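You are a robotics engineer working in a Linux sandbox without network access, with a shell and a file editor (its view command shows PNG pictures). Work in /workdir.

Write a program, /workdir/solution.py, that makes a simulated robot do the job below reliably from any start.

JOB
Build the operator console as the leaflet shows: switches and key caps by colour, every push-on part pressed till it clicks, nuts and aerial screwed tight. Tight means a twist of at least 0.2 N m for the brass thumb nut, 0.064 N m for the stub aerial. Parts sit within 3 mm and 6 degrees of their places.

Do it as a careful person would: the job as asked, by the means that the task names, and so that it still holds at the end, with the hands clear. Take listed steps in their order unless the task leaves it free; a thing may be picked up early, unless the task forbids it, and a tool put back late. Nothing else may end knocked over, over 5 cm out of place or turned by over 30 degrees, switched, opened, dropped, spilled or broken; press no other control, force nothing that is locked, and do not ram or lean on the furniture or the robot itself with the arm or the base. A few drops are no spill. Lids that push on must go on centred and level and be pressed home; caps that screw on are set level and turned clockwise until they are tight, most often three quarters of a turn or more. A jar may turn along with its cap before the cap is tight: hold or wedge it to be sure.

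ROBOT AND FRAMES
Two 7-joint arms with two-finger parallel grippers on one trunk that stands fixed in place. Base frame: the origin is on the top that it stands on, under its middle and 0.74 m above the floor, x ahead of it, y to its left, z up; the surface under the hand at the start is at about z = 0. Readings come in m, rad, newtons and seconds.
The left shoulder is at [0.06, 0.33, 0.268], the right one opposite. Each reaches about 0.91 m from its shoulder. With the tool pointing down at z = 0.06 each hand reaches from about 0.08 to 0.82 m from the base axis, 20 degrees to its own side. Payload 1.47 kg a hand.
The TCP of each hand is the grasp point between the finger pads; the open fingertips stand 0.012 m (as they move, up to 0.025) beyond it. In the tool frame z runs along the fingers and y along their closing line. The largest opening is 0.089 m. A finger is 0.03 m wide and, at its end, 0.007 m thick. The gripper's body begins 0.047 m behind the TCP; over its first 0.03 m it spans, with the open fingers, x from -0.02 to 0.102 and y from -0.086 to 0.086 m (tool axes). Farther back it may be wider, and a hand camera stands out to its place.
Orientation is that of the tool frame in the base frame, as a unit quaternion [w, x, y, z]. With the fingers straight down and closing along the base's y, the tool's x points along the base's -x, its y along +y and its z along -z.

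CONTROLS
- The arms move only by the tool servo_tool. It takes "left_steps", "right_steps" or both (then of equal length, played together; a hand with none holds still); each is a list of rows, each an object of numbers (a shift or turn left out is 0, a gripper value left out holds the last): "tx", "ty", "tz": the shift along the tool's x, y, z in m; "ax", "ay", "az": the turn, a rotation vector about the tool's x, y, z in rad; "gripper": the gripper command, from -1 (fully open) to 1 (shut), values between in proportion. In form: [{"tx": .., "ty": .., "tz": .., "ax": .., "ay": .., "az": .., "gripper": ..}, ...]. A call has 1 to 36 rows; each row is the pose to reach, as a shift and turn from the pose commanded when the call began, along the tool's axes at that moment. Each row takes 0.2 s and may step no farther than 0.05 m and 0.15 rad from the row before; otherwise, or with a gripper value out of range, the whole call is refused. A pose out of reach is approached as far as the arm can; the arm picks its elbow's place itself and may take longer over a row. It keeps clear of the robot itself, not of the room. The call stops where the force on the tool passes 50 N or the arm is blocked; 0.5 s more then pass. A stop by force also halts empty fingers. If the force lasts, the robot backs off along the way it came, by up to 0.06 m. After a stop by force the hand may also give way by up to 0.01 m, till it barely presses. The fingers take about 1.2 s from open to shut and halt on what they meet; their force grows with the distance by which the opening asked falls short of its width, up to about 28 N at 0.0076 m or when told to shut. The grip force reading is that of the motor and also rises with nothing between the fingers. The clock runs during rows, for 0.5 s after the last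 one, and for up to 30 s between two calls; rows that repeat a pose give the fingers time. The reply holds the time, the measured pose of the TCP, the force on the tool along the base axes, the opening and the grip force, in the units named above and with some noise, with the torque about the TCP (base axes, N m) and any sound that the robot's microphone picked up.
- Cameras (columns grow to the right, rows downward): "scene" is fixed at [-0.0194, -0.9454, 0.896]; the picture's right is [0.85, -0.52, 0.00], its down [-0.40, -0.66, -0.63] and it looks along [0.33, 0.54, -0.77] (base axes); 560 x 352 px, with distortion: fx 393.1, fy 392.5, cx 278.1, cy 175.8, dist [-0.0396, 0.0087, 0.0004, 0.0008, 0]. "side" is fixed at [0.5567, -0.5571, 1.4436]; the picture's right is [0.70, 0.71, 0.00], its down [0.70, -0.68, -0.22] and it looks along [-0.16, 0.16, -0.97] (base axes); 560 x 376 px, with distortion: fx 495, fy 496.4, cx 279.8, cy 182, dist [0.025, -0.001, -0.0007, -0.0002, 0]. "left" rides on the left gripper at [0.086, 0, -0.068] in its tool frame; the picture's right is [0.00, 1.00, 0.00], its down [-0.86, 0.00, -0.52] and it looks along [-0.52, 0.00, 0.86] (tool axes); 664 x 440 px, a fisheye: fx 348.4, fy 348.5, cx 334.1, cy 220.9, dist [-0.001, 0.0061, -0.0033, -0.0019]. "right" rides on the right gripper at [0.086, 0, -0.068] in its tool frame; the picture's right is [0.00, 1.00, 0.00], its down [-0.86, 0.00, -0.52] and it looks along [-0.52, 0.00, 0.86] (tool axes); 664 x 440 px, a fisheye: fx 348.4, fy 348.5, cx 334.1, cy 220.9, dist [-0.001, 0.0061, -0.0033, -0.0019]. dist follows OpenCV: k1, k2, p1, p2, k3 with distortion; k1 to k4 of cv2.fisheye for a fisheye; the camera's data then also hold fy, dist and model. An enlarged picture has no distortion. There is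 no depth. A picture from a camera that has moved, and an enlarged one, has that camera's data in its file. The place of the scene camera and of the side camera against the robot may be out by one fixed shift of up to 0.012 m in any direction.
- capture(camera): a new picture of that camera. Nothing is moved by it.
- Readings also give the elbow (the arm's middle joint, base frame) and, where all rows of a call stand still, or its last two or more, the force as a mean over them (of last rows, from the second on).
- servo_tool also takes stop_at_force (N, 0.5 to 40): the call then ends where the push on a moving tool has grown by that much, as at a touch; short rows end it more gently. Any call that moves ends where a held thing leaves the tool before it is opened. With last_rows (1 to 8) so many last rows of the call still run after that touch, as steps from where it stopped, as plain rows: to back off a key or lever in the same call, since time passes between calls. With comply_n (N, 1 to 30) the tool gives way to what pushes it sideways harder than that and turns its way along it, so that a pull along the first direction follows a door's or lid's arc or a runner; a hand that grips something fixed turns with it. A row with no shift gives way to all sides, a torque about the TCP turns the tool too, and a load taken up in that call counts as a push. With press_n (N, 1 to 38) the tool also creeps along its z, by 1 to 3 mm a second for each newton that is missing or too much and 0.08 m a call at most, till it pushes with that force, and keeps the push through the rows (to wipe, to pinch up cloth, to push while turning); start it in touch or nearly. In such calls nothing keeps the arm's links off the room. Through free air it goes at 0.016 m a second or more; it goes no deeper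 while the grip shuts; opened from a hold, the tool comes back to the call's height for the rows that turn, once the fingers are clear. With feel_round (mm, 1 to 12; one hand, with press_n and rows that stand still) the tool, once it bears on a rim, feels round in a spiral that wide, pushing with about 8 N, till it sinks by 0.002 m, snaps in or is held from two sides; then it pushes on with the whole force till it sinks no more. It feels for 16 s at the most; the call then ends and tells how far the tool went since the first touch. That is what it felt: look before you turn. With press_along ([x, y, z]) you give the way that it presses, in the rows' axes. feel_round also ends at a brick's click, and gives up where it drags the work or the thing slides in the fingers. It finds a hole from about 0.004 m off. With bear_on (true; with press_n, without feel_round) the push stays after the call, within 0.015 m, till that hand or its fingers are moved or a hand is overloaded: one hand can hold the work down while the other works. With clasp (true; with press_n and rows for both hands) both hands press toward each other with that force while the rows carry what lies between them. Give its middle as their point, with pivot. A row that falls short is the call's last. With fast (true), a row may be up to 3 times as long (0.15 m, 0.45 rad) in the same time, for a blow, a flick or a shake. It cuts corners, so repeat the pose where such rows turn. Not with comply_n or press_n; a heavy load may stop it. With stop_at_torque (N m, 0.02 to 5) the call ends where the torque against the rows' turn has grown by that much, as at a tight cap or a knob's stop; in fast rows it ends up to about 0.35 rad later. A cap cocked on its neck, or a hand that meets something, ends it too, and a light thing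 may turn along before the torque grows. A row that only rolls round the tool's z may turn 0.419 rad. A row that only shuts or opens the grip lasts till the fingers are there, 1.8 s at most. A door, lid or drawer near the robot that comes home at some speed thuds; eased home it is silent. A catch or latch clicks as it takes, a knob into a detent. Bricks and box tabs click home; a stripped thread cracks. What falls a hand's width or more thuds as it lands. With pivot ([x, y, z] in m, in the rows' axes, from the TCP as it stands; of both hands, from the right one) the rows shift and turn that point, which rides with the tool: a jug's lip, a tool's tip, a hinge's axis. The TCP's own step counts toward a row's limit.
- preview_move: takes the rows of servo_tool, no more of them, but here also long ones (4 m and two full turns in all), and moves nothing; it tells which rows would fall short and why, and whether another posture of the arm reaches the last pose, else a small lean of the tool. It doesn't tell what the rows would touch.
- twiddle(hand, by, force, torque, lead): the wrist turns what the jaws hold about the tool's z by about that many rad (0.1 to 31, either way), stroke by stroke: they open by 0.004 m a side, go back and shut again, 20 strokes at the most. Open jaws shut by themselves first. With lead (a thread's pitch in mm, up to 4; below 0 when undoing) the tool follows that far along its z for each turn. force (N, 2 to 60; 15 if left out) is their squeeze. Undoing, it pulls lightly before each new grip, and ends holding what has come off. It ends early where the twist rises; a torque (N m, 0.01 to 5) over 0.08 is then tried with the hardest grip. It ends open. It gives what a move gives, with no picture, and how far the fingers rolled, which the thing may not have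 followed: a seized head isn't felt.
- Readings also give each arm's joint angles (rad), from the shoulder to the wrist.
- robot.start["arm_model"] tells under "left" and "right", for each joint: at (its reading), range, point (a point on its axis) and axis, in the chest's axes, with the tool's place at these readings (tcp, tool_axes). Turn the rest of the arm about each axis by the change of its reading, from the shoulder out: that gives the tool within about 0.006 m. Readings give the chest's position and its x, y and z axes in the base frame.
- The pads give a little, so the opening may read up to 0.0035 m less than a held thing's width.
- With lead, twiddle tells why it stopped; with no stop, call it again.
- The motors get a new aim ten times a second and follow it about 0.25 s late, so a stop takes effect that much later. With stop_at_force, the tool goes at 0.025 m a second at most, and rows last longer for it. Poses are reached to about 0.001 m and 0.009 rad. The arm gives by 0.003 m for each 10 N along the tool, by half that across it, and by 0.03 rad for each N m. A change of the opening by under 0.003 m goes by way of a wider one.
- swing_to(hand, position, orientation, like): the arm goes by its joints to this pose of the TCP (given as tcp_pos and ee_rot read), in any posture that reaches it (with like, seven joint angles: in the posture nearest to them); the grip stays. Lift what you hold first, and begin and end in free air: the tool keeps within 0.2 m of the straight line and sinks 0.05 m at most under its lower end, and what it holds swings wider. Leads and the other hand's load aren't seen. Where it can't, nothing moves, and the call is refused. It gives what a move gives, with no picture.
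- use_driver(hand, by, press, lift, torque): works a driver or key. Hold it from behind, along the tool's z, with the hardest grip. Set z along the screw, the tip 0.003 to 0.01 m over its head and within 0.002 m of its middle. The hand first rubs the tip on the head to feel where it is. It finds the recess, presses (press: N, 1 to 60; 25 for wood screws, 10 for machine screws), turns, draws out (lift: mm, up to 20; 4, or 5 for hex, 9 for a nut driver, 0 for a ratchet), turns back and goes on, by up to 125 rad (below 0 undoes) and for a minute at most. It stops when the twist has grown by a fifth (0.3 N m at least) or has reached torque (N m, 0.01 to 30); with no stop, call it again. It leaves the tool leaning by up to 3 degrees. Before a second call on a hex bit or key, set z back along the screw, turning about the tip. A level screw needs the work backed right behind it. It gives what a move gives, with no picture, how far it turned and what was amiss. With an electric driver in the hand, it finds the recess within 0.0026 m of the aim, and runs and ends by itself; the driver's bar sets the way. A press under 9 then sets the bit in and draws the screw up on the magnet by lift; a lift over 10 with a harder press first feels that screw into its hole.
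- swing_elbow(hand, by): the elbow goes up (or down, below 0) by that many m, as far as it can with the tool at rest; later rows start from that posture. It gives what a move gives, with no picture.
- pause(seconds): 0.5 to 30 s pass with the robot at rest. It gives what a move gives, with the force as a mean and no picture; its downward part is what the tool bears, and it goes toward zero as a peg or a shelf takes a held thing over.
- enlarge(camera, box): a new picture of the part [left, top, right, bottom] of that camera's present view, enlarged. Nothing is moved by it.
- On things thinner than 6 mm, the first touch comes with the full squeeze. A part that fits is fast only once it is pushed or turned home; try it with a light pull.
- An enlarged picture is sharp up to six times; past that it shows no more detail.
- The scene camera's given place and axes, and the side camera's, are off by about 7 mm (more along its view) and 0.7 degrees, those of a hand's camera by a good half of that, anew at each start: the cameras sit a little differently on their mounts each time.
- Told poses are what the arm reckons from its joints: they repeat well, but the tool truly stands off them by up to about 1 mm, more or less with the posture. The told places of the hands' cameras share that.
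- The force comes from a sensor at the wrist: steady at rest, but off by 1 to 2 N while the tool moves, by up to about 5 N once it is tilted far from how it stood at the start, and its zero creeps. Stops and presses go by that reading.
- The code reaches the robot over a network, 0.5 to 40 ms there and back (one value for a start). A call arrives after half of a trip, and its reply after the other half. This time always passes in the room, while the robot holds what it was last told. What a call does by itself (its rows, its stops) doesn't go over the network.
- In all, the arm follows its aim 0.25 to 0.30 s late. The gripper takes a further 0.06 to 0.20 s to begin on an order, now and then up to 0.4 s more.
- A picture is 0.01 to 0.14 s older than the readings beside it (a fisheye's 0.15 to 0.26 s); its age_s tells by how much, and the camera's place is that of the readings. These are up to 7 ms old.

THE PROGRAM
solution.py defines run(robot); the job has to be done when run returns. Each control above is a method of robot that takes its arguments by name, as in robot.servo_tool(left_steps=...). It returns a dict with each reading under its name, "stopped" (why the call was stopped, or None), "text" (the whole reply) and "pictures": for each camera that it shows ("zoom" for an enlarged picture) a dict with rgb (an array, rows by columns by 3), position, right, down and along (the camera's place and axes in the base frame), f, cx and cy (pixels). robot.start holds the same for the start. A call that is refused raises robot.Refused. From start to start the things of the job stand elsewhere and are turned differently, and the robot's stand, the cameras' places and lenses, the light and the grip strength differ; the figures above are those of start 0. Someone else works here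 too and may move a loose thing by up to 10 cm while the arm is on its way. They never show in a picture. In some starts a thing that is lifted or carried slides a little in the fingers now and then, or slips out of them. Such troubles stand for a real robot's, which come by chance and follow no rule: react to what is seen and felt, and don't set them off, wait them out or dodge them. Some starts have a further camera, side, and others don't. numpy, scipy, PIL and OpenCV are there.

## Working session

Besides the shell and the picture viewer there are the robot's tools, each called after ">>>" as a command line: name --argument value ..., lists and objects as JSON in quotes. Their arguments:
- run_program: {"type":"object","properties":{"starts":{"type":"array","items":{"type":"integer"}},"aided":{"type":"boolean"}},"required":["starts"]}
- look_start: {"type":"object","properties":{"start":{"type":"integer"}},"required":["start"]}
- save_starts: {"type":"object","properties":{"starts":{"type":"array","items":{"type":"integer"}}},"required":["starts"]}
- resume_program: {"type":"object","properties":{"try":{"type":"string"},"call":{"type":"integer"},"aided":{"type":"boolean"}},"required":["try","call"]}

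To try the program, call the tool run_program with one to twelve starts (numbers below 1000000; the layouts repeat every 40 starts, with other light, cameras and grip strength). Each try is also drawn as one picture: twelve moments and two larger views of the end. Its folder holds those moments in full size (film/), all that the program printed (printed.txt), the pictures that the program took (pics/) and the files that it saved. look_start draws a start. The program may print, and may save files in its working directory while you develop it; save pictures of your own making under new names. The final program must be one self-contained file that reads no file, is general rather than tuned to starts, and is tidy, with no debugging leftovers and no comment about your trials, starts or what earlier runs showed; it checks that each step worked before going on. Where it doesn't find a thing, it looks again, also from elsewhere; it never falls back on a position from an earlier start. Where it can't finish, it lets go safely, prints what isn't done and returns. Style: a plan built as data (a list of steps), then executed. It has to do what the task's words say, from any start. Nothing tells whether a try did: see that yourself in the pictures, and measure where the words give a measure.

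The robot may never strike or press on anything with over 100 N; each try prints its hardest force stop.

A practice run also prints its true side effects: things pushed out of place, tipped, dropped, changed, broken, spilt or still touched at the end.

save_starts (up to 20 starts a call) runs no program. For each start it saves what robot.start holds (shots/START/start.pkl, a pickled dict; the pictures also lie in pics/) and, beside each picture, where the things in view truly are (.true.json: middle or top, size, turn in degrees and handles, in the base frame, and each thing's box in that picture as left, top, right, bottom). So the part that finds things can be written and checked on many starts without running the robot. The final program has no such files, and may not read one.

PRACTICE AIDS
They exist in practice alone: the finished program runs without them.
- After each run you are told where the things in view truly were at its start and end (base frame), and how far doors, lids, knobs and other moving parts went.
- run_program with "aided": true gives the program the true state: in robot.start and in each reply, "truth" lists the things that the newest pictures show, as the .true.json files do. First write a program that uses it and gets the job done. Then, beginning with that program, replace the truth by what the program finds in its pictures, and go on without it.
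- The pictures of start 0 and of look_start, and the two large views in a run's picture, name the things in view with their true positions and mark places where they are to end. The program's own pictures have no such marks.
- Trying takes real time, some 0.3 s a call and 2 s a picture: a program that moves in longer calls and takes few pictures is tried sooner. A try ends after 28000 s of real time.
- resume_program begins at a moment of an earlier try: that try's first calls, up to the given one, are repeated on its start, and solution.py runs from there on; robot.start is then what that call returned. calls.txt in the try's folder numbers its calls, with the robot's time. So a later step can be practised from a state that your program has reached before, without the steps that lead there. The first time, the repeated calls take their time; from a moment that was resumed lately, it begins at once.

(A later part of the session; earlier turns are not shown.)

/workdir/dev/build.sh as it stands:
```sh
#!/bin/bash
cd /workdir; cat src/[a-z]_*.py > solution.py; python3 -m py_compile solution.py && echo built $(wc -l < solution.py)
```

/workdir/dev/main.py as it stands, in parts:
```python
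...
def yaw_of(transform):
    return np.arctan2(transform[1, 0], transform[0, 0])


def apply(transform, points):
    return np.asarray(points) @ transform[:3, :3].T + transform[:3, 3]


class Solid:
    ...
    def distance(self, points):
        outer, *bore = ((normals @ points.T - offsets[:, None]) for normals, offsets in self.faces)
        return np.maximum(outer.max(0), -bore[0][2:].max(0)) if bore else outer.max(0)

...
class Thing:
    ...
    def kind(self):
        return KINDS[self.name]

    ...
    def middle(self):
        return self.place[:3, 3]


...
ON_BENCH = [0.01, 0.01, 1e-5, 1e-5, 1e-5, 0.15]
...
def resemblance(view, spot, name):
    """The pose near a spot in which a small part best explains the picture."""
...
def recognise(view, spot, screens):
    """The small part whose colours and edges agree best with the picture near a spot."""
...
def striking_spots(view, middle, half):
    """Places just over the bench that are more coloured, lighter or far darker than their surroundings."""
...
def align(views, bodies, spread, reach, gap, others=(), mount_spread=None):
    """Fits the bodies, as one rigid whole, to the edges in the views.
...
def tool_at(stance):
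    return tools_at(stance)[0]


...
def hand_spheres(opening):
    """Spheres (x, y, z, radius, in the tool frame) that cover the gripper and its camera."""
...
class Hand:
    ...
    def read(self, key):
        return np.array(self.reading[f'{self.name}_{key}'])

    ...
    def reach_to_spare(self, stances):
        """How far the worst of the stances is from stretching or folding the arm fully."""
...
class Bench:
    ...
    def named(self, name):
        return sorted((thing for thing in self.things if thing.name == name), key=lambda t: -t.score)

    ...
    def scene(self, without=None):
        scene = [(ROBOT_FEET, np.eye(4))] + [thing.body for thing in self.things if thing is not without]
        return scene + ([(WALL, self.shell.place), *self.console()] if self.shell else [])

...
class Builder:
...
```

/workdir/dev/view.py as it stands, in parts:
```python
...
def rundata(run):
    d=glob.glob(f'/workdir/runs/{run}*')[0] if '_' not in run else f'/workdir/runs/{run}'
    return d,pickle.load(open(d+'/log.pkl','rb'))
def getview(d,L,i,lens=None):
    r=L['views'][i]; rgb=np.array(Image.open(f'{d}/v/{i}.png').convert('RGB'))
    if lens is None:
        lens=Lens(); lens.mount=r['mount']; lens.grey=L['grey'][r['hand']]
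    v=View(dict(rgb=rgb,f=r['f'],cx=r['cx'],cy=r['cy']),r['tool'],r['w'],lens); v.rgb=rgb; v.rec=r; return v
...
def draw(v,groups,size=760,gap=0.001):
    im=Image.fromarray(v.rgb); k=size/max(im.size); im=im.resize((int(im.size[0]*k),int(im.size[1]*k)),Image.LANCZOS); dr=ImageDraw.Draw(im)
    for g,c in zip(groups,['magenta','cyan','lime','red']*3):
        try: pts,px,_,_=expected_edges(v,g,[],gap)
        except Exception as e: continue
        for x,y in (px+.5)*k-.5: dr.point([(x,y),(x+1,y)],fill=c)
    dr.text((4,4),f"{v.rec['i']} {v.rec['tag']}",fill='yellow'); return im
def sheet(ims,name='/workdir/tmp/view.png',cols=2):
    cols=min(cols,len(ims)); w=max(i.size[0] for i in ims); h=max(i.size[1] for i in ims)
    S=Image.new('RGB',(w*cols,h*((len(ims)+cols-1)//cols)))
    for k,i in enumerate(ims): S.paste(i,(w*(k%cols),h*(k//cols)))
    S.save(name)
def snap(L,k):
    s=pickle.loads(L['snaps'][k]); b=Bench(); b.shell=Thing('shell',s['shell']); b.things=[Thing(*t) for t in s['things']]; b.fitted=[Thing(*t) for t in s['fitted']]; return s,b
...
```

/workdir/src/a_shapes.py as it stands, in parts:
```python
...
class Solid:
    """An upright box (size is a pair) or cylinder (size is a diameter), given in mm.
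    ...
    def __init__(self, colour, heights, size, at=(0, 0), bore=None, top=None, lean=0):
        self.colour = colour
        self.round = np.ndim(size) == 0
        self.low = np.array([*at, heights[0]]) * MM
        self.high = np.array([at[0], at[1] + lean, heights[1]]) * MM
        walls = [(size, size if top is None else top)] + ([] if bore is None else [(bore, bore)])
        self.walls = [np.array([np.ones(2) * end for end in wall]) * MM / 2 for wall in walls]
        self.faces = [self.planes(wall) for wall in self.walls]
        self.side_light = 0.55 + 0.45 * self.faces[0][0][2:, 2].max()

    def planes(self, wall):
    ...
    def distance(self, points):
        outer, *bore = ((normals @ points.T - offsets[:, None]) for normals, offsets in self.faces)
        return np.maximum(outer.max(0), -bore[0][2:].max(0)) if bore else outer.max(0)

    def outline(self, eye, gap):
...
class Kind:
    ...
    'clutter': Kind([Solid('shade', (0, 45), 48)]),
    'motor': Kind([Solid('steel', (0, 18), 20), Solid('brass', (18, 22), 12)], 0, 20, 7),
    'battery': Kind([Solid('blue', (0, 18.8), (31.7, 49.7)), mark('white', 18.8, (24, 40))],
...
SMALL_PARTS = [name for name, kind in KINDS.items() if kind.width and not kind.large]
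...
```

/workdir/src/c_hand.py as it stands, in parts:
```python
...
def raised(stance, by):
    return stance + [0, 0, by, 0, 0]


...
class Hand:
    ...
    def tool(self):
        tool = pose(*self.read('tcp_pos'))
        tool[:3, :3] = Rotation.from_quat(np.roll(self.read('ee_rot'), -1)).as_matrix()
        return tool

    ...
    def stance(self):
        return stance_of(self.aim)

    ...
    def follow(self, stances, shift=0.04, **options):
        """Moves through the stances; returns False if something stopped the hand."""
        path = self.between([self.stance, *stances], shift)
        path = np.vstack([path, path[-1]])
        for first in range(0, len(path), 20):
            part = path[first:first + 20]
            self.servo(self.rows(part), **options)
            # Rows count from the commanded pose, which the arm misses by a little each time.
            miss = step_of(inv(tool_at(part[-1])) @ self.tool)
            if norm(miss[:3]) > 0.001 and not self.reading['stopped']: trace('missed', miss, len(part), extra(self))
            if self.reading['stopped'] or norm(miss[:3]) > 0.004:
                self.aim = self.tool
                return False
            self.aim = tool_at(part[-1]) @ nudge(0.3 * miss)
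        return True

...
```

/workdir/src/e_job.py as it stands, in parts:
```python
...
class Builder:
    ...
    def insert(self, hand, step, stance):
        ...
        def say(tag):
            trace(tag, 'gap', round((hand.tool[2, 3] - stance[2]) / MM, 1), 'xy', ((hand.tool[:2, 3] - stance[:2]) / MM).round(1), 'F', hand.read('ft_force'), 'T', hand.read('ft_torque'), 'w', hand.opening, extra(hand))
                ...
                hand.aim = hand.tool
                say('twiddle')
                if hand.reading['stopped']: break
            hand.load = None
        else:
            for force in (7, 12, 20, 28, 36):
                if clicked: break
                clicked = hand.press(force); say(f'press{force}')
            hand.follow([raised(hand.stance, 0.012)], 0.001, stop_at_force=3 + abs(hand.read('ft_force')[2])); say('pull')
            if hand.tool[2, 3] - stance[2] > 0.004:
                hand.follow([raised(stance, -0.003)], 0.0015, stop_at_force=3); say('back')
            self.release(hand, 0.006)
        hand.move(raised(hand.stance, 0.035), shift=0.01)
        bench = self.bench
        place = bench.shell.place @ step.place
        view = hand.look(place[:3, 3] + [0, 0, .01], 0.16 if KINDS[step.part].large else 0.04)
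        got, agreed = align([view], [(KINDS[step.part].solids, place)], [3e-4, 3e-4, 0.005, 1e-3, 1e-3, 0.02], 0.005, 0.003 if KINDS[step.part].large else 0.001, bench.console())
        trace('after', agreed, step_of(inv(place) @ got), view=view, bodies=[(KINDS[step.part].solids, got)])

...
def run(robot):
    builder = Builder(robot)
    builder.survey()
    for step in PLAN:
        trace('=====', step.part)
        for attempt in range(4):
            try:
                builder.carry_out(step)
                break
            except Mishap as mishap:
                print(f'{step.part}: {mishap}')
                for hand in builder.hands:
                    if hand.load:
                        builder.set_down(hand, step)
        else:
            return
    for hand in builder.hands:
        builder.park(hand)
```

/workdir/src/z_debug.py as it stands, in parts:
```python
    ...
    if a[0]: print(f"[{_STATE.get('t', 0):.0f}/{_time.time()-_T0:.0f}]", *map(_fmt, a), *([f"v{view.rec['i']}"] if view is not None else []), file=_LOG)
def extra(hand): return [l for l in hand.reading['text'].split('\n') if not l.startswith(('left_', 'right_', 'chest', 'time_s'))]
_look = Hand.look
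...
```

View /workdir/tmp/view.png

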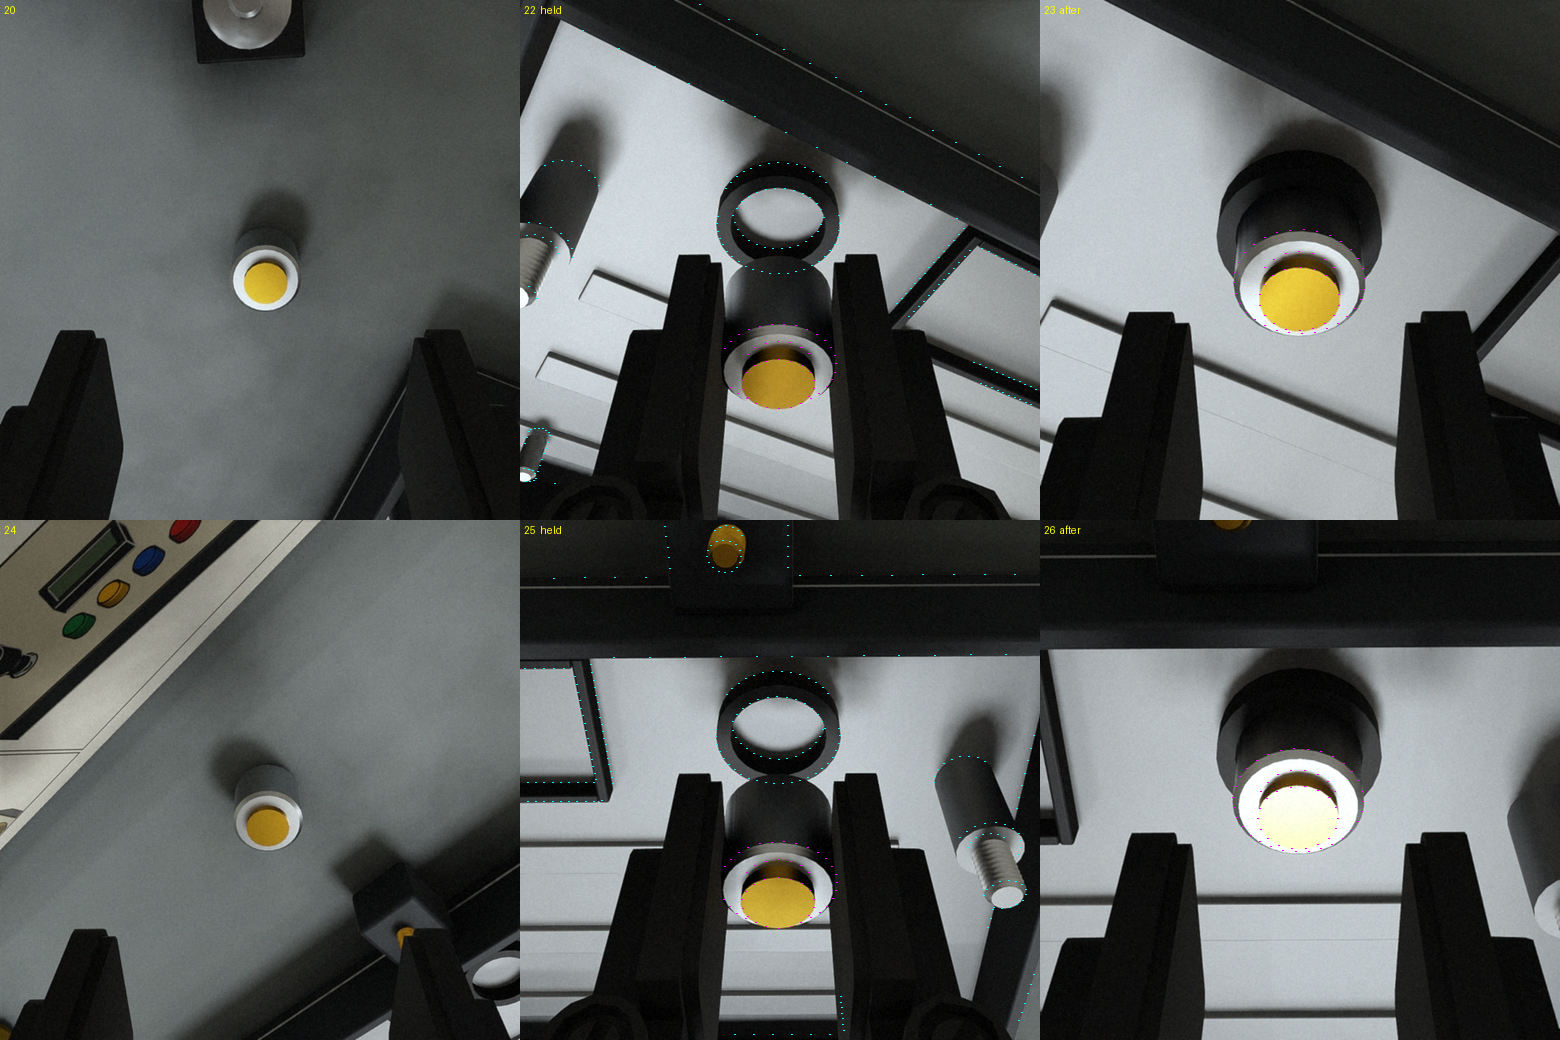

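```bash
cd /workdir/dev; cat >> view.py <<'E'
class FakeRobot:
    start={f'{n}_{k}':v for n in('left','right') for k,v in dict(tcp_pos=[.3,0,.3],ee_rot=[0,0,1,0],gripper_width=.088).items()}
    def capture(s,camera): return dict(pictures={camera:None})
def builder(L,k):
    s,b=snap(L,k); B=Builder(FakeRobot()); B.bench=b
    for h,(m,g) in zip(B.hands,s['lens']): h.lens.mount=m; h.lens.grey=g; h.aim=tool_at(h.rest)
    return s,B
def culprit(bench,stance,spheres,without=None):
    T=tool_at(stance); C=apply(T,spheres[:,:3]); best=(9,)
    names=['feet']+[t.name for t in bench.things if t is not without]+['wall','shell']+[t.name for t in bench.fitted]
    for n,(so,pl) in zip(names,bench.scene(without)):
        for j,s in enumerate(so):
            g=s.distance(apply(inv(pl),C))-spheres[:,3]; i=g.argmin()
            if g[i]<best[0]: best=(round(g[i]*1000,1),n,j,(spheres[i]*1000).round().tolist()) if g[i]*1000<best[0] else best
            if g[i]*1000<best[0]: best=(round(g[i]*1000,1),n,j,(spheres[i]*1000).round().tolist())
    return best
E
python3 - <<'E'
from view import *
d,L=rundata('014')
s,B=builder(L,0)
for name in ('battery','motor'):
    t=B.bench.named(name)[0]; print(name,t.middle,np.degrees(yaw_of(t.place)))
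    for h in B.hands:
        for hd in (yaw_of(t.place)+np.arange(4)*np.pi/2):
            st=np.r_[t.middle[:2],0.03,hd,0]
            print(h.name,round(hd,2),round(h.reach_to_spare(st),3),culprit(B.bench,st,hand_spheres(t.kind.width+.012),t))
E
```

```text
battery [ 0.5104 -0.0222  0.    ] 159.8236133400642
right 2.79 0.17 (np.float64(2.5), 'joystick', 1, [6.0, 34.0, 17.0, 4.0])
right 4.36 0.17 (9,)
right 5.93 0.17 (np.float64(2.5), 'joystick', 1, [-6.0, -34.0, 17.0, 4.0])
right 7.5 0.17 (9,)
left 2.79 0.144 (np.float64(2.5), 'joystick', 1, [6.0, 34.0, 17.0, 4.0])
left 4.36 0.144 (9,)
left 5.93 -1.0 (np.float64(2.5), 'joystick', 1, [-6.0, -34.0, 17.0, 4.0])
left 7.5 0.144 (9,)
motor [ 0.4222 -0.1278 -0.    ] 4.143747570753482e-12
right 0.0 0.235 (np.float64(2.9), 'joystick', 1, [-12.0, 20.0, 21.0, 4.0])
right 1.57 0.235 (np.float64(2.3), 'joystick', 1, [-12.0, -20.0, 21.0, 4.0])
right 3.14 0.235 (np.float64(2.9), 'joystick', 1, [12.0, -20.0, 21.0, 4.0])
right 4.71 0.235 (np.float64(2.3), 'joystick', 1, [12.0, 20.0, 21.0, 4.0])
left 0.0 0.132 (np.float64(2.9), 'joystick', 1, [-12.0, 20.0, 21.0, 4.0])
left 1.57 0.132 (np.float64(2.3), 'joystick', 1, [-12.0, -20.0, 21.0, 4.0])
left 3.14 0.132 (np.float64(2.9), 'joystick', 1, [12.0, -20.0, 21.0, 4.0])
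left 4.71 0.132 (np.float64(2.3), 'joystick', 1, [12.0, 20.0, 21.0, 4.0])
```

```bash
cd /workdir; python3 - <<'E'
p='src/a_shapes.py'; s=open(p).read()
s=s.replace("""        self.side_light = 0.55""","""        self.bounds = self.planes([self.walls[0].max(0)] * 2)
        self.side_light = 0.55""")
s=s.replace("""        outer, *bore = ((normals @ points.T - offsets[:, None]) for normals, offsets in self.faces)
        return np.maximum(outer.max(0), -bore[0][2:].max(0)) if bore else outer.max(0)
""","""        \"\"\"At least how far each point is from the solid; below zero inside it.\"\"\"
        bounds, outer, *bore = (normals @ points.T - offsets[:, None]
                                for normals, offsets in [self.bounds, *self.faces])
        return np.max([bounds.max(0), outer.max(0), *(-wall[2:].max(0) for wall in bore)], 0)
""")
open(p,'w').write(s)
E
cd dev; python3 - <<'E'
from view import *
d,L=rundata('014')
s,B=builder(L,0)
ims=[]
for i in (20,21,24):
    v=getview(d,L,i); p=v.rec['point']
    sp=striking_spots(v,p,0.085); sp=sp[norm(sp[:,:2]-p[:2],axis=1)<0.03]; print(i,sp-p, np.median(v.image,axis=(0,1)), v.lens.grey)
    for q in sp:
        f=sorted((resemblance(v,q,n) for n in SMALL_PARTS),key=lambda t:-t.score)[:3]; print([(t.name,round(t.score,2)) for t in f])
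        pl,ag=align([v],[f[0].body],ON_BENCH,0.003,0.0015); print(ag,pl[:3,3])
    im=draw(v,[[(f[0].kind.solids,pl)]],1500,0.001).crop((500,500,1000,1000)); ims.append(im)
sheet(ims,cols=3)
E
```

```text
20 [[-0.002 -0.002  0.015]] [83.0072 87.3041 84.981 ] [89.1836 92.7987 89.6864]
[('motor', 0.56), ('joystick', 0.45), ('yellow cap', 0.42)]
0.7307692307692307 [ 0.4224 -0.1287 -0.    ]
21 [[-0.002  0.     0.015]] [110.4736 116.1998 114.5359] [89.1836 92.7987 89.6864]
[('motor', 0.54), ('joystick', 0.47), ('yellow cap', 0.4)]
0.6 [ 0.2093 -0.1633 -0.    ]
24 [[-0.004  0.     0.015]] [102.5765 106.7626 104.3108] [89.1836 92.7987 89.6864]
[('motor', 0.66), ('yellow switch', 0.44), ('joystick', 0.43)]
0.8 [ 0.4872 -0.3718 -0.    ]
```

View /workdir/tmp/view.png

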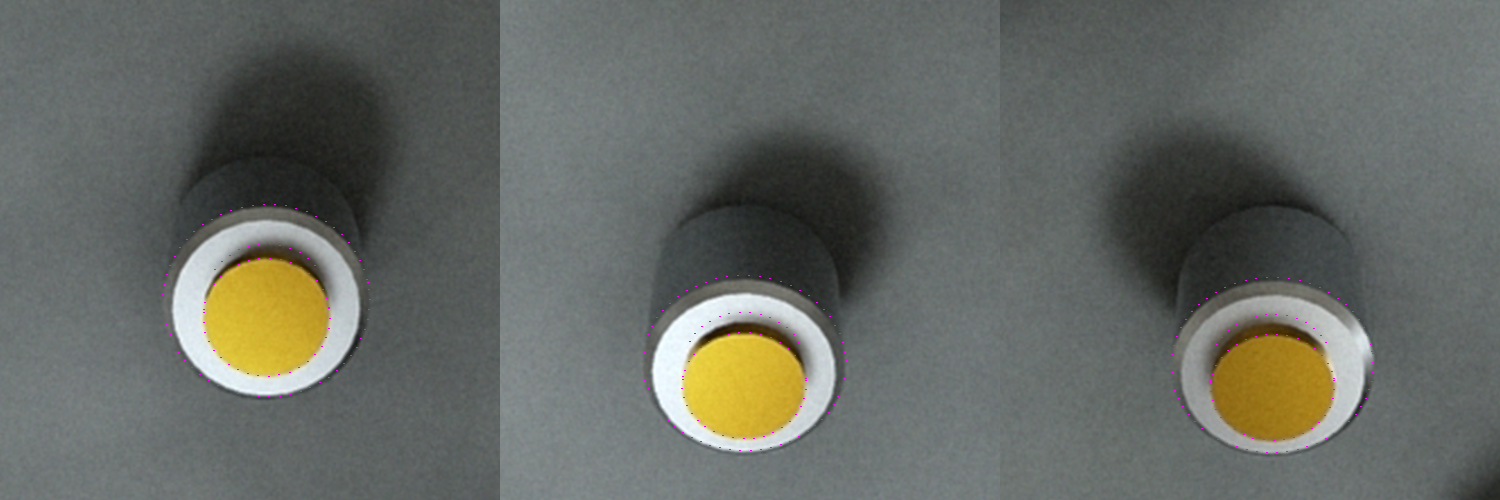

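```bash
cd /workdir; python3 - <<'E'
p='src/a_shapes.py'; s=open(p).read()
s=s.replace("""        self.side_light = 0.55 + 0.45 * self.faces[0][0][2:, 2].max()""","""        upright = 0.4 if colour in ('steel', 'brass') else 0.55
        self.side_light = upright + (1 - upright) * self.faces[0][0][2:, 2].max() ** 3""")
s=s.replace("""Kind([Solid('steel', (0, 18), 20), Solid('brass', (18, 22), 12)], 0, 20, 7)""","""Kind([Solid('steel', (0, 17), 20), Solid('steel', (17, 18), 20, top=18.2),
                   Solid('brass', (18, 22), 12)], 0, 20, 7)""")
open(p,'w').write(s)
p='src/e_job.py'; s=open(p).read()
s=s.replace("""            hand.follow([raised(hand.stance, 0.012)], 0.001, stop_at_force=3 + abs(hand.read('ft_force')[2])); say('pull')
            if hand.tool[2, 3] - stance[2] > 0.004:
                hand.follow([raised(stance, -0.003)], 0.0015, stop_at_force=3); say('back')
""","""            if not clicked:
                hand.follow([raised(hand.stance, 0.005)], 0.001); say('pull')
                hand.follow([raised(stance, -0.003)], 0.0015, stop_at_force=3); say('back')
""")
s=s.replace("""        else:
            return
    for hand in builder.hands:""","""    for hand in builder.hands:""")
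s=s.replace("for attempt in range(4)","for attempt in range(3)")
open(p,'w').write(s)
p='src/c_hand.py'; s=open(p).read()
s=s.replace("> 0.001 and not self.reading['stopped']: trace","> 0.002 and not self.reading['stopped']: trace")
open(p,'w').write(s)
p='src/z_debug.py'; s=open(p).read()
s=s.replace("""if not l.startswith(('left_', 'right_', 'chest', 'time_s'))]""","""if not l.startswith(('left_', 'right_', 'chest', 'time_s')) and 'joints allow' not in l and 'changed by as much' not in l]""")
open(p,'w').write(s)
E
dev/build.sh; cd dev; python3 - <<'E'
from view import *
d,L=rundata('014')
for i in (20,21,24):
    v=getview(d,L,i); p=v.rec['point']
    t=recognise(v,p,[]); print(t.name,t.score,t.middle)
E
```

```text
built 1316
motor 0.37450926057223616 [ 0.4217 -0.129  -0.    ]
motor 0.3916193541971225 [ 0.2086 -0.1639 -0.    ]
motor 0.46085792374842377 [ 0.4865 -0.3711 -0.    ]
```

>>> run_program --starts '[0,3,10,12]'

```text
start 0: the program ran to its end; ended at 924 s after 465 calls; force stops 0; side effects: oc aerial is still touched; picture: runs/015_start0/film.png
truly, at the start (base frame, m): battery pack middle [0.507, -0.023, 0.01], turned -110.0 degrees; circuit board middle [0.275, -0.595, 0.009], turned -92.0 degrees; face plate middle [0.212, -0.014, 0.009], turned -23.0 degrees; rumble motor middle [0.421, -0.129, 0.011], turned -118.0 degrees; brass thumb nut middle [0.526, 0.077, 0.008], turned -148.0 degrees; rumble motor middle [0.487, -0.37, 0.011], turned 29.0 degrees; brass thumb nut middle [0.486, -0.212, 0.008], turned -102.0 degrees; joystick module middle [0.487, -0.096, 0.018], turned -63.0 degrees; joystick grip middle [0.15, -0.621, 0.019], turned 28.0 degrees; encoder module middle [0.351, -0.779, 0.017], turned -2.0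 degrees; speed knob middle [0.382, -0.717, 0.008], turned 0.0 degrees; green key switch middle [0.349, -0.598, 0.016], turned -99.0 degrees; green key cap middle [0.376, -0.48, 0.007], turned -55.0 degrees; yellow key switch middle [0.415, -0.505, 0.016], turned -87.0 degrees; yellow key cap middle [0.523, -0.603, 0.007], turned -67.0 degrees; blue key switch middle [0.446, -0.604, 0.016], turned -102.0 degrees
truly, at the end (base frame, m): battery pack middle [0.507, -0.023, 0.01], turned -110.0 degrees; circuit board middle [0.31, -0.316, 0.019], turned -90.0 degrees; face plate middle [0.336, -0.316, 0.04], turned -90.0 degrees; rumble motor middle [0.46, -0.054, 0.011], turned -107.0 degrees; brass thumb nut middle [0.365, -0.428, 0.042], turned 115.0 degrees; rumble motor middle [0.487, -0.37, 0.011], turned 29.0 degrees; brass thumb nut middle [0.366, -0.204, 0.042], turned -174.0 degrees; joystick module middle [0.314, -0.244, 0.031], turned 179.0 degrees; joystick grip middle [0.314, -0.244, 0.057], turned 124.0 degrees; encoder module middle [0.333, -0.384, 0.03], turned 90.0 degrees; speed knob middle [0.382, -0.717, 0.008], turned 0.0 degrees; green key switch middle [0.292, -0.29, 0.029], turned -91.0 degrees; green key cap middle [0.292, -0.29, 0.044], turned 123.0 degrees; yellow key switch middle [0.292, -0.32, 0.029], turned -91.0 degrees; yellow key cap middle [0.292, -0.32, 0.044], turned 21.0 degrees; blue key switch middle [0.291, -0.35, 0.029], turned -91.0 degrees
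motor: the motor is not where it was
motor: the motor is not where it was
motor: the fingers did not close on the motor
motor: the motor is not where it was
motor: the motor is not where it was
motor: the motor is not where it was
battery: the battery cannot be reached
battery: the battery cannot be reached
battery: the battery cannot be reached
knob: the knob is not where it was
knob: the knob is not where it was
knob: the knob is not where it was
aerial: there is no room to put the aerial down
   self.set_down(hand, step)
    ~~~~~~~~~~~~~^^^^^^^^^^^^
  File "solution.py", line 1279, in g
    try: r = f(self, *a, **k)
             ~^^^^^^^^^^^^^^^
  File "solution.py", line 1156, in set_down
    raise Mishap(f'there is no room to put the {load.name} down')
<run_path>.Mishap: there is no room to put the aerial down

During handling of the above exception, another exception occurred:

Traceback (most recent call last):
  File "solution.py", line 1312, in run
    try: _run(_Spy(robot))
         ~~~~^^^^^^^^^^^^^
  File "solution.py", line 1251, in run
    builder.set_down(hand, step)
    ~~~~~~~~~~~~~~~~^^^^^^^^^^^^
  File "solution.py", line 1279, in g
    try: r = f(self, *a, **k)
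             ~^^^^^^^^^^^^^^^
  File "solution.py", line 1156, in set_down
    raise Mishap(f'there is no room to put the {load.name} down')
<run_path>.Mishap: there is no room to put the aerial down

start 3: the program ran to its end; ended at 1426 s after 796 calls; force stops 0; side effects: none; picture: runs/015_start3/film.png
truly, at the start (base frame, m): battery pack middle [0.546, 0.33, 0.01], turned 121.0 degrees; circuit board middle [0.22, -0.44, 0.009], turned 173.0 degrees; face plate middle [0.277, 0.198, 0.009], turned -167.0 degrees; rumble motor middle [0.488, -0.012, 0.011], turned -109.0 degrees; brass thumb nut middle [0.5, 0.186, 0.008], turned 164.0 degrees; rumble motor middle [0.5, -0.115, 0.011], turned 150.0 degrees; brass thumb nut middle [0.469, 0.11, 0.008], turned -54.0 degrees; joystick module middle [0.177, -0.114, 0.018], turned 99.0 degrees; joystick grip middle [0.384, -0.525, 0.019], turned 83.0 degrees; encoder module middle [0.192, -0.306, 0.017], turned -148.0 degrees; speed knob middle [0.231, -0.555, 0.008], turned 17.0 degrees; green key switch middle [0.355, -0.412, 0.016], turned 101.0 degrees; green key cap middle [0.422, -0.334, 0.007], turned 130.0 degrees; yellow key switch middle [0.212, -0.187, 0.016], turned -6.0 degrees; yellow key cap middle [0.49, -0.508, 0.007], turned -15.0 degrees; blue key switch middle [0.402, -0.467, 0.016], turned -151.0 degrees
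truly, at the end (base frame, m): battery pack middle [0.382, -0.113, 0.018], turned 91.0 degrees; circuit board middle [0.309, -0.114, 0.019], turned -89.0 degrees; face plate middle [0.335, -0.114, 0.04], turned -89.0 degrees; rumble motor middle [0.488, -0.012, 0.011], turned -109.0 degrees; brass thumb nut middle [0.367, -0.226, 0.042], turned 88.0 degrees; rumble motor middle [0.383, -0.182, 0.019], turned 167.0 degrees; brass thumb nut middle [0.363, -0.002, 0.042], turned -31.0 degrees; joystick module middle [0.313, -0.042, 0.032], turned 91.0 degrees; joystick grip middle [0.313, -0.042, 0.058], turned -171.0 degrees; encoder module middle [0.334, -0.181, 0.031], turned 90.0 degrees; speed knob middle [0.334, -0.181, 0.046], turned 93.0 degrees; green key switch middle [0.291, -0.088, 0.029], turned -179.0 degrees; green key cap middle [0.291, -0.088, 0.044], turned -139.0 degrees; yellow key switch middle [0.291, -0.118, 0.029], turned 91.0 degrees; yellow key cap middle [0.291, -0.118, 0.044], turned 99.0 degrees; blue key switch middle [0.292, -0.148, 0.029], turned -89.0 degrees
motor: the motor is not where it was
motor: the motor is not where it was
motor: the motor is not where it was
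board: the right hand was stopped on its way
board: the board cannot be reached
board: the board cannot be reached
plate: the right hand was stopped on its way
plate: the plate was not found
plate: the plate is not where it was
green cap: the right hand was stopped on its way
green cap: the green cap was not found
green cap: the green cap was not found

start 10: the program ran to its end; ended at 1783 s after 1075 calls; force stops 0; side effects: none; picture: runs/015_start10/film.png
truly, at the start (base frame, m): battery pack middle [0.673, 0.043, 0.01], turned 151.0 degrees; circuit board middle [0.109, -0.546, 0.009], turned 57.0 degrees; face plate middle [0.253, 0.119, 0.009], turned -107.0 degrees; rumble motor middle [0.408, 0.145, 0.011], turned -153.0 degrees; brass thumb nut middle [0.559, 0.19, 0.008], turned 94.0 degrees; rumble motor middle [0.532, 0.035, 0.011], turned -133.0 degrees; brass thumb nut middle [0.555, 0.092, 0.008], turned 21.0 degrees; joystick module middle [0.48, 0.08, 0.018], turned -90.0 degrees; joystick grip middle [0.499, -0.511, 0.019], turned -83.0 degrees; encoder module middle [0.358, -0.674, 0.017], turned 93.0 degrees; speed knob middle [0.474, -0.612, 0.008], turned 10.0 degrees; green key switch middle [0.238, -0.523, 0.016], turned -78.0 degrees; green key cap middle [0.343, -0.379, 0.007], turned -90.0 degrees; yellow key switch middle [0.222, -0.345, 0.016], turned -35.0 degrees; yellow key cap middle [0.275, -0.593, 0.007], turned 67.0 degrees; blue key switch middle [0.406, -0.662, 0.016], turned -167.0 degrees
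truly, at the end (base frame, m): battery pack middle [0.383, -0.218, 0.018], turned 90.0 degrees; circuit board middle [0.309, -0.218, 0.019], turned -91.0 degrees; face plate middle [0.336, -0.218, 0.04], turned -91.0 degrees; rumble motor middle [0.381, -0.286, 0.019], turned 162.0 degrees; brass thumb nut middle [0.364, -0.33, 0.042], turned 10.0 degrees; rumble motor middle [0.383, -0.15, 0.019], turned 121.0 degrees; brass thumb nut middle [0.367, -0.106, 0.042], turned -9.0 degrees; joystick module middle [0.315, -0.146, 0.031], turned 179.0 degrees; joystick grip middle [0.315, -0.146, 0.057], turned -77.0 degrees; encoder module middle [0.332, -0.286, 0.03], turned 89.0 degrees; speed knob middle [0.332, -0.286, 0.045], turned 53.0 degrees; green key switch middle [0.292, -0.191, 0.029], turned -91.0 degrees; green key cap middle [0.292, -0.191, 0.044], turned 28.0 degrees; yellow key switch middle [0.222, -0.345, 0.016], turned -35.0 degrees; yellow key cap middle [0.294, -0.225, 0.041], turned 168.0 degrees; blue key switch middle [0.291, -0.251, 0.029], turned 179.0 degrees
motor: the left hand was stopped on its way
motor: the motor is not where it was
motor: the motor is not where it was
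board: the seat of the board cannot be reached
encoder: the encoder is not where it was
yellow switch: the yellow switch must be taken another way
yellow switch: the yellow switch cannot be reached
yellow switch: the yellow switch cannot be reached
nut: the right hand was stopped on its way
blue cap: the right hand was stopped on its way
blue cap: the blue cap was not found
blue cap: the blue cap was not found
yellow cap: the right hand was stopped on its way
yellow cap: the yellow cap was not found
yellow cap: the yellow cap was not found
green cap: the right hand was stopped on its way
green cap: the green cap was not found
green cap: the green cap was not found
aerial: the fingers did not close on the aerial
aerial: the fingers did not close on the aerial

start 12: the program ran to its end; ended at 1060 s after 542 calls; force stops 0; side effects: none; picture: runs/015_start12/film.png
truly, at the start (base frame, m): battery pack middle [0.429, 0.027, 0.01], turned 76.0 degrees; circuit board middle [0.172, -0.546, 0.009], turned -147.0 degrees; face plate middle [0.232, 0.08, 0.009], turned 71.0 degrees; rumble motor middle [0.516, -0.173, 0.011], turned -125.0 degrees; brass thumb nut middle [0.49, 0.119, 0.008], turned 90.0 degrees; rumble motor middle [0.497, -0.292, 0.011], turned 85.0 degrees; brass thumb nut middle [0.677, 0.012, 0.008], turned 48.0 degrees; joystick module middle [0.556, 0.039, 0.018], turned 64.0 degrees; joystick grip middle [0.437, -0.5, 0.019], turned -17.0 degrees; encoder module middle [0.5, -0.523, 0.017], turned -141.0 degrees; speed knob middle [0.478, -0.643, 0.008], turned -140.0 degrees; green key switch middle [0.472, -0.368, 0.016], turned 176.0 degrees; green key cap middle [0.356, -0.503, 0.007], turned -117.0 degrees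; yellow key switch middle [0.351, -0.39, 0.016], turned 154.0 degrees; yellow key cap middle [0.454, -0.563, 0.007], turned -127.0 degrees; blue key switch middle [0.348, -0.606, 0.016], turned -125.0 degrees
truly, at the end (base frame, m): battery pack middle [0.383, -0.216, 0.018], turned 90.0 degrees; circuit board middle [0.31, -0.215, 0.019], turned -91.0 degrees; face plate middle [0.336, -0.214, 0.04], turned -90.0 degrees; rumble motor middle [0.382, -0.283, 0.019], turned -171.0 degrees; brass thumb nut middle [0.365, -0.327, 0.042], turned 0.0 degrees; rumble motor middle [0.383, -0.147, 0.019], turned 92.0 degrees; brass thumb nut middle [0.366, -0.103, 0.042], turned 21.0 degrees; joystick module middle [0.314, -0.143, 0.031], turned 0.0 degrees; joystick grip middle [0.314, -0.143, 0.057], turned 35.0 degrees; encoder module middle [0.333, -0.283, 0.03], turned -90.0 degrees; speed knob middle [0.333, -0.283, 0.045], turned -96.0 degrees; green key switch middle [0.292, -0.188, 0.029], turned -91.0 degrees; green key cap middle [0.292, -0.188, 0.044], turned -5.0 degrees; yellow key switch middle [0.292, -0.218, 0.029], turned -90.0 degrees; yellow key cap middle [0.292, -0.218, 0.044], turned 7.0 degrees; blue key switch middle [0.291, -0.248, 0.029], turned 0.0 degrees
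motor: the fingers did not close on the motor
motor: the motor is not where it was
board: the right hand was stopped on its way
board: the board cannot be reached
board: the board cannot be reached
```

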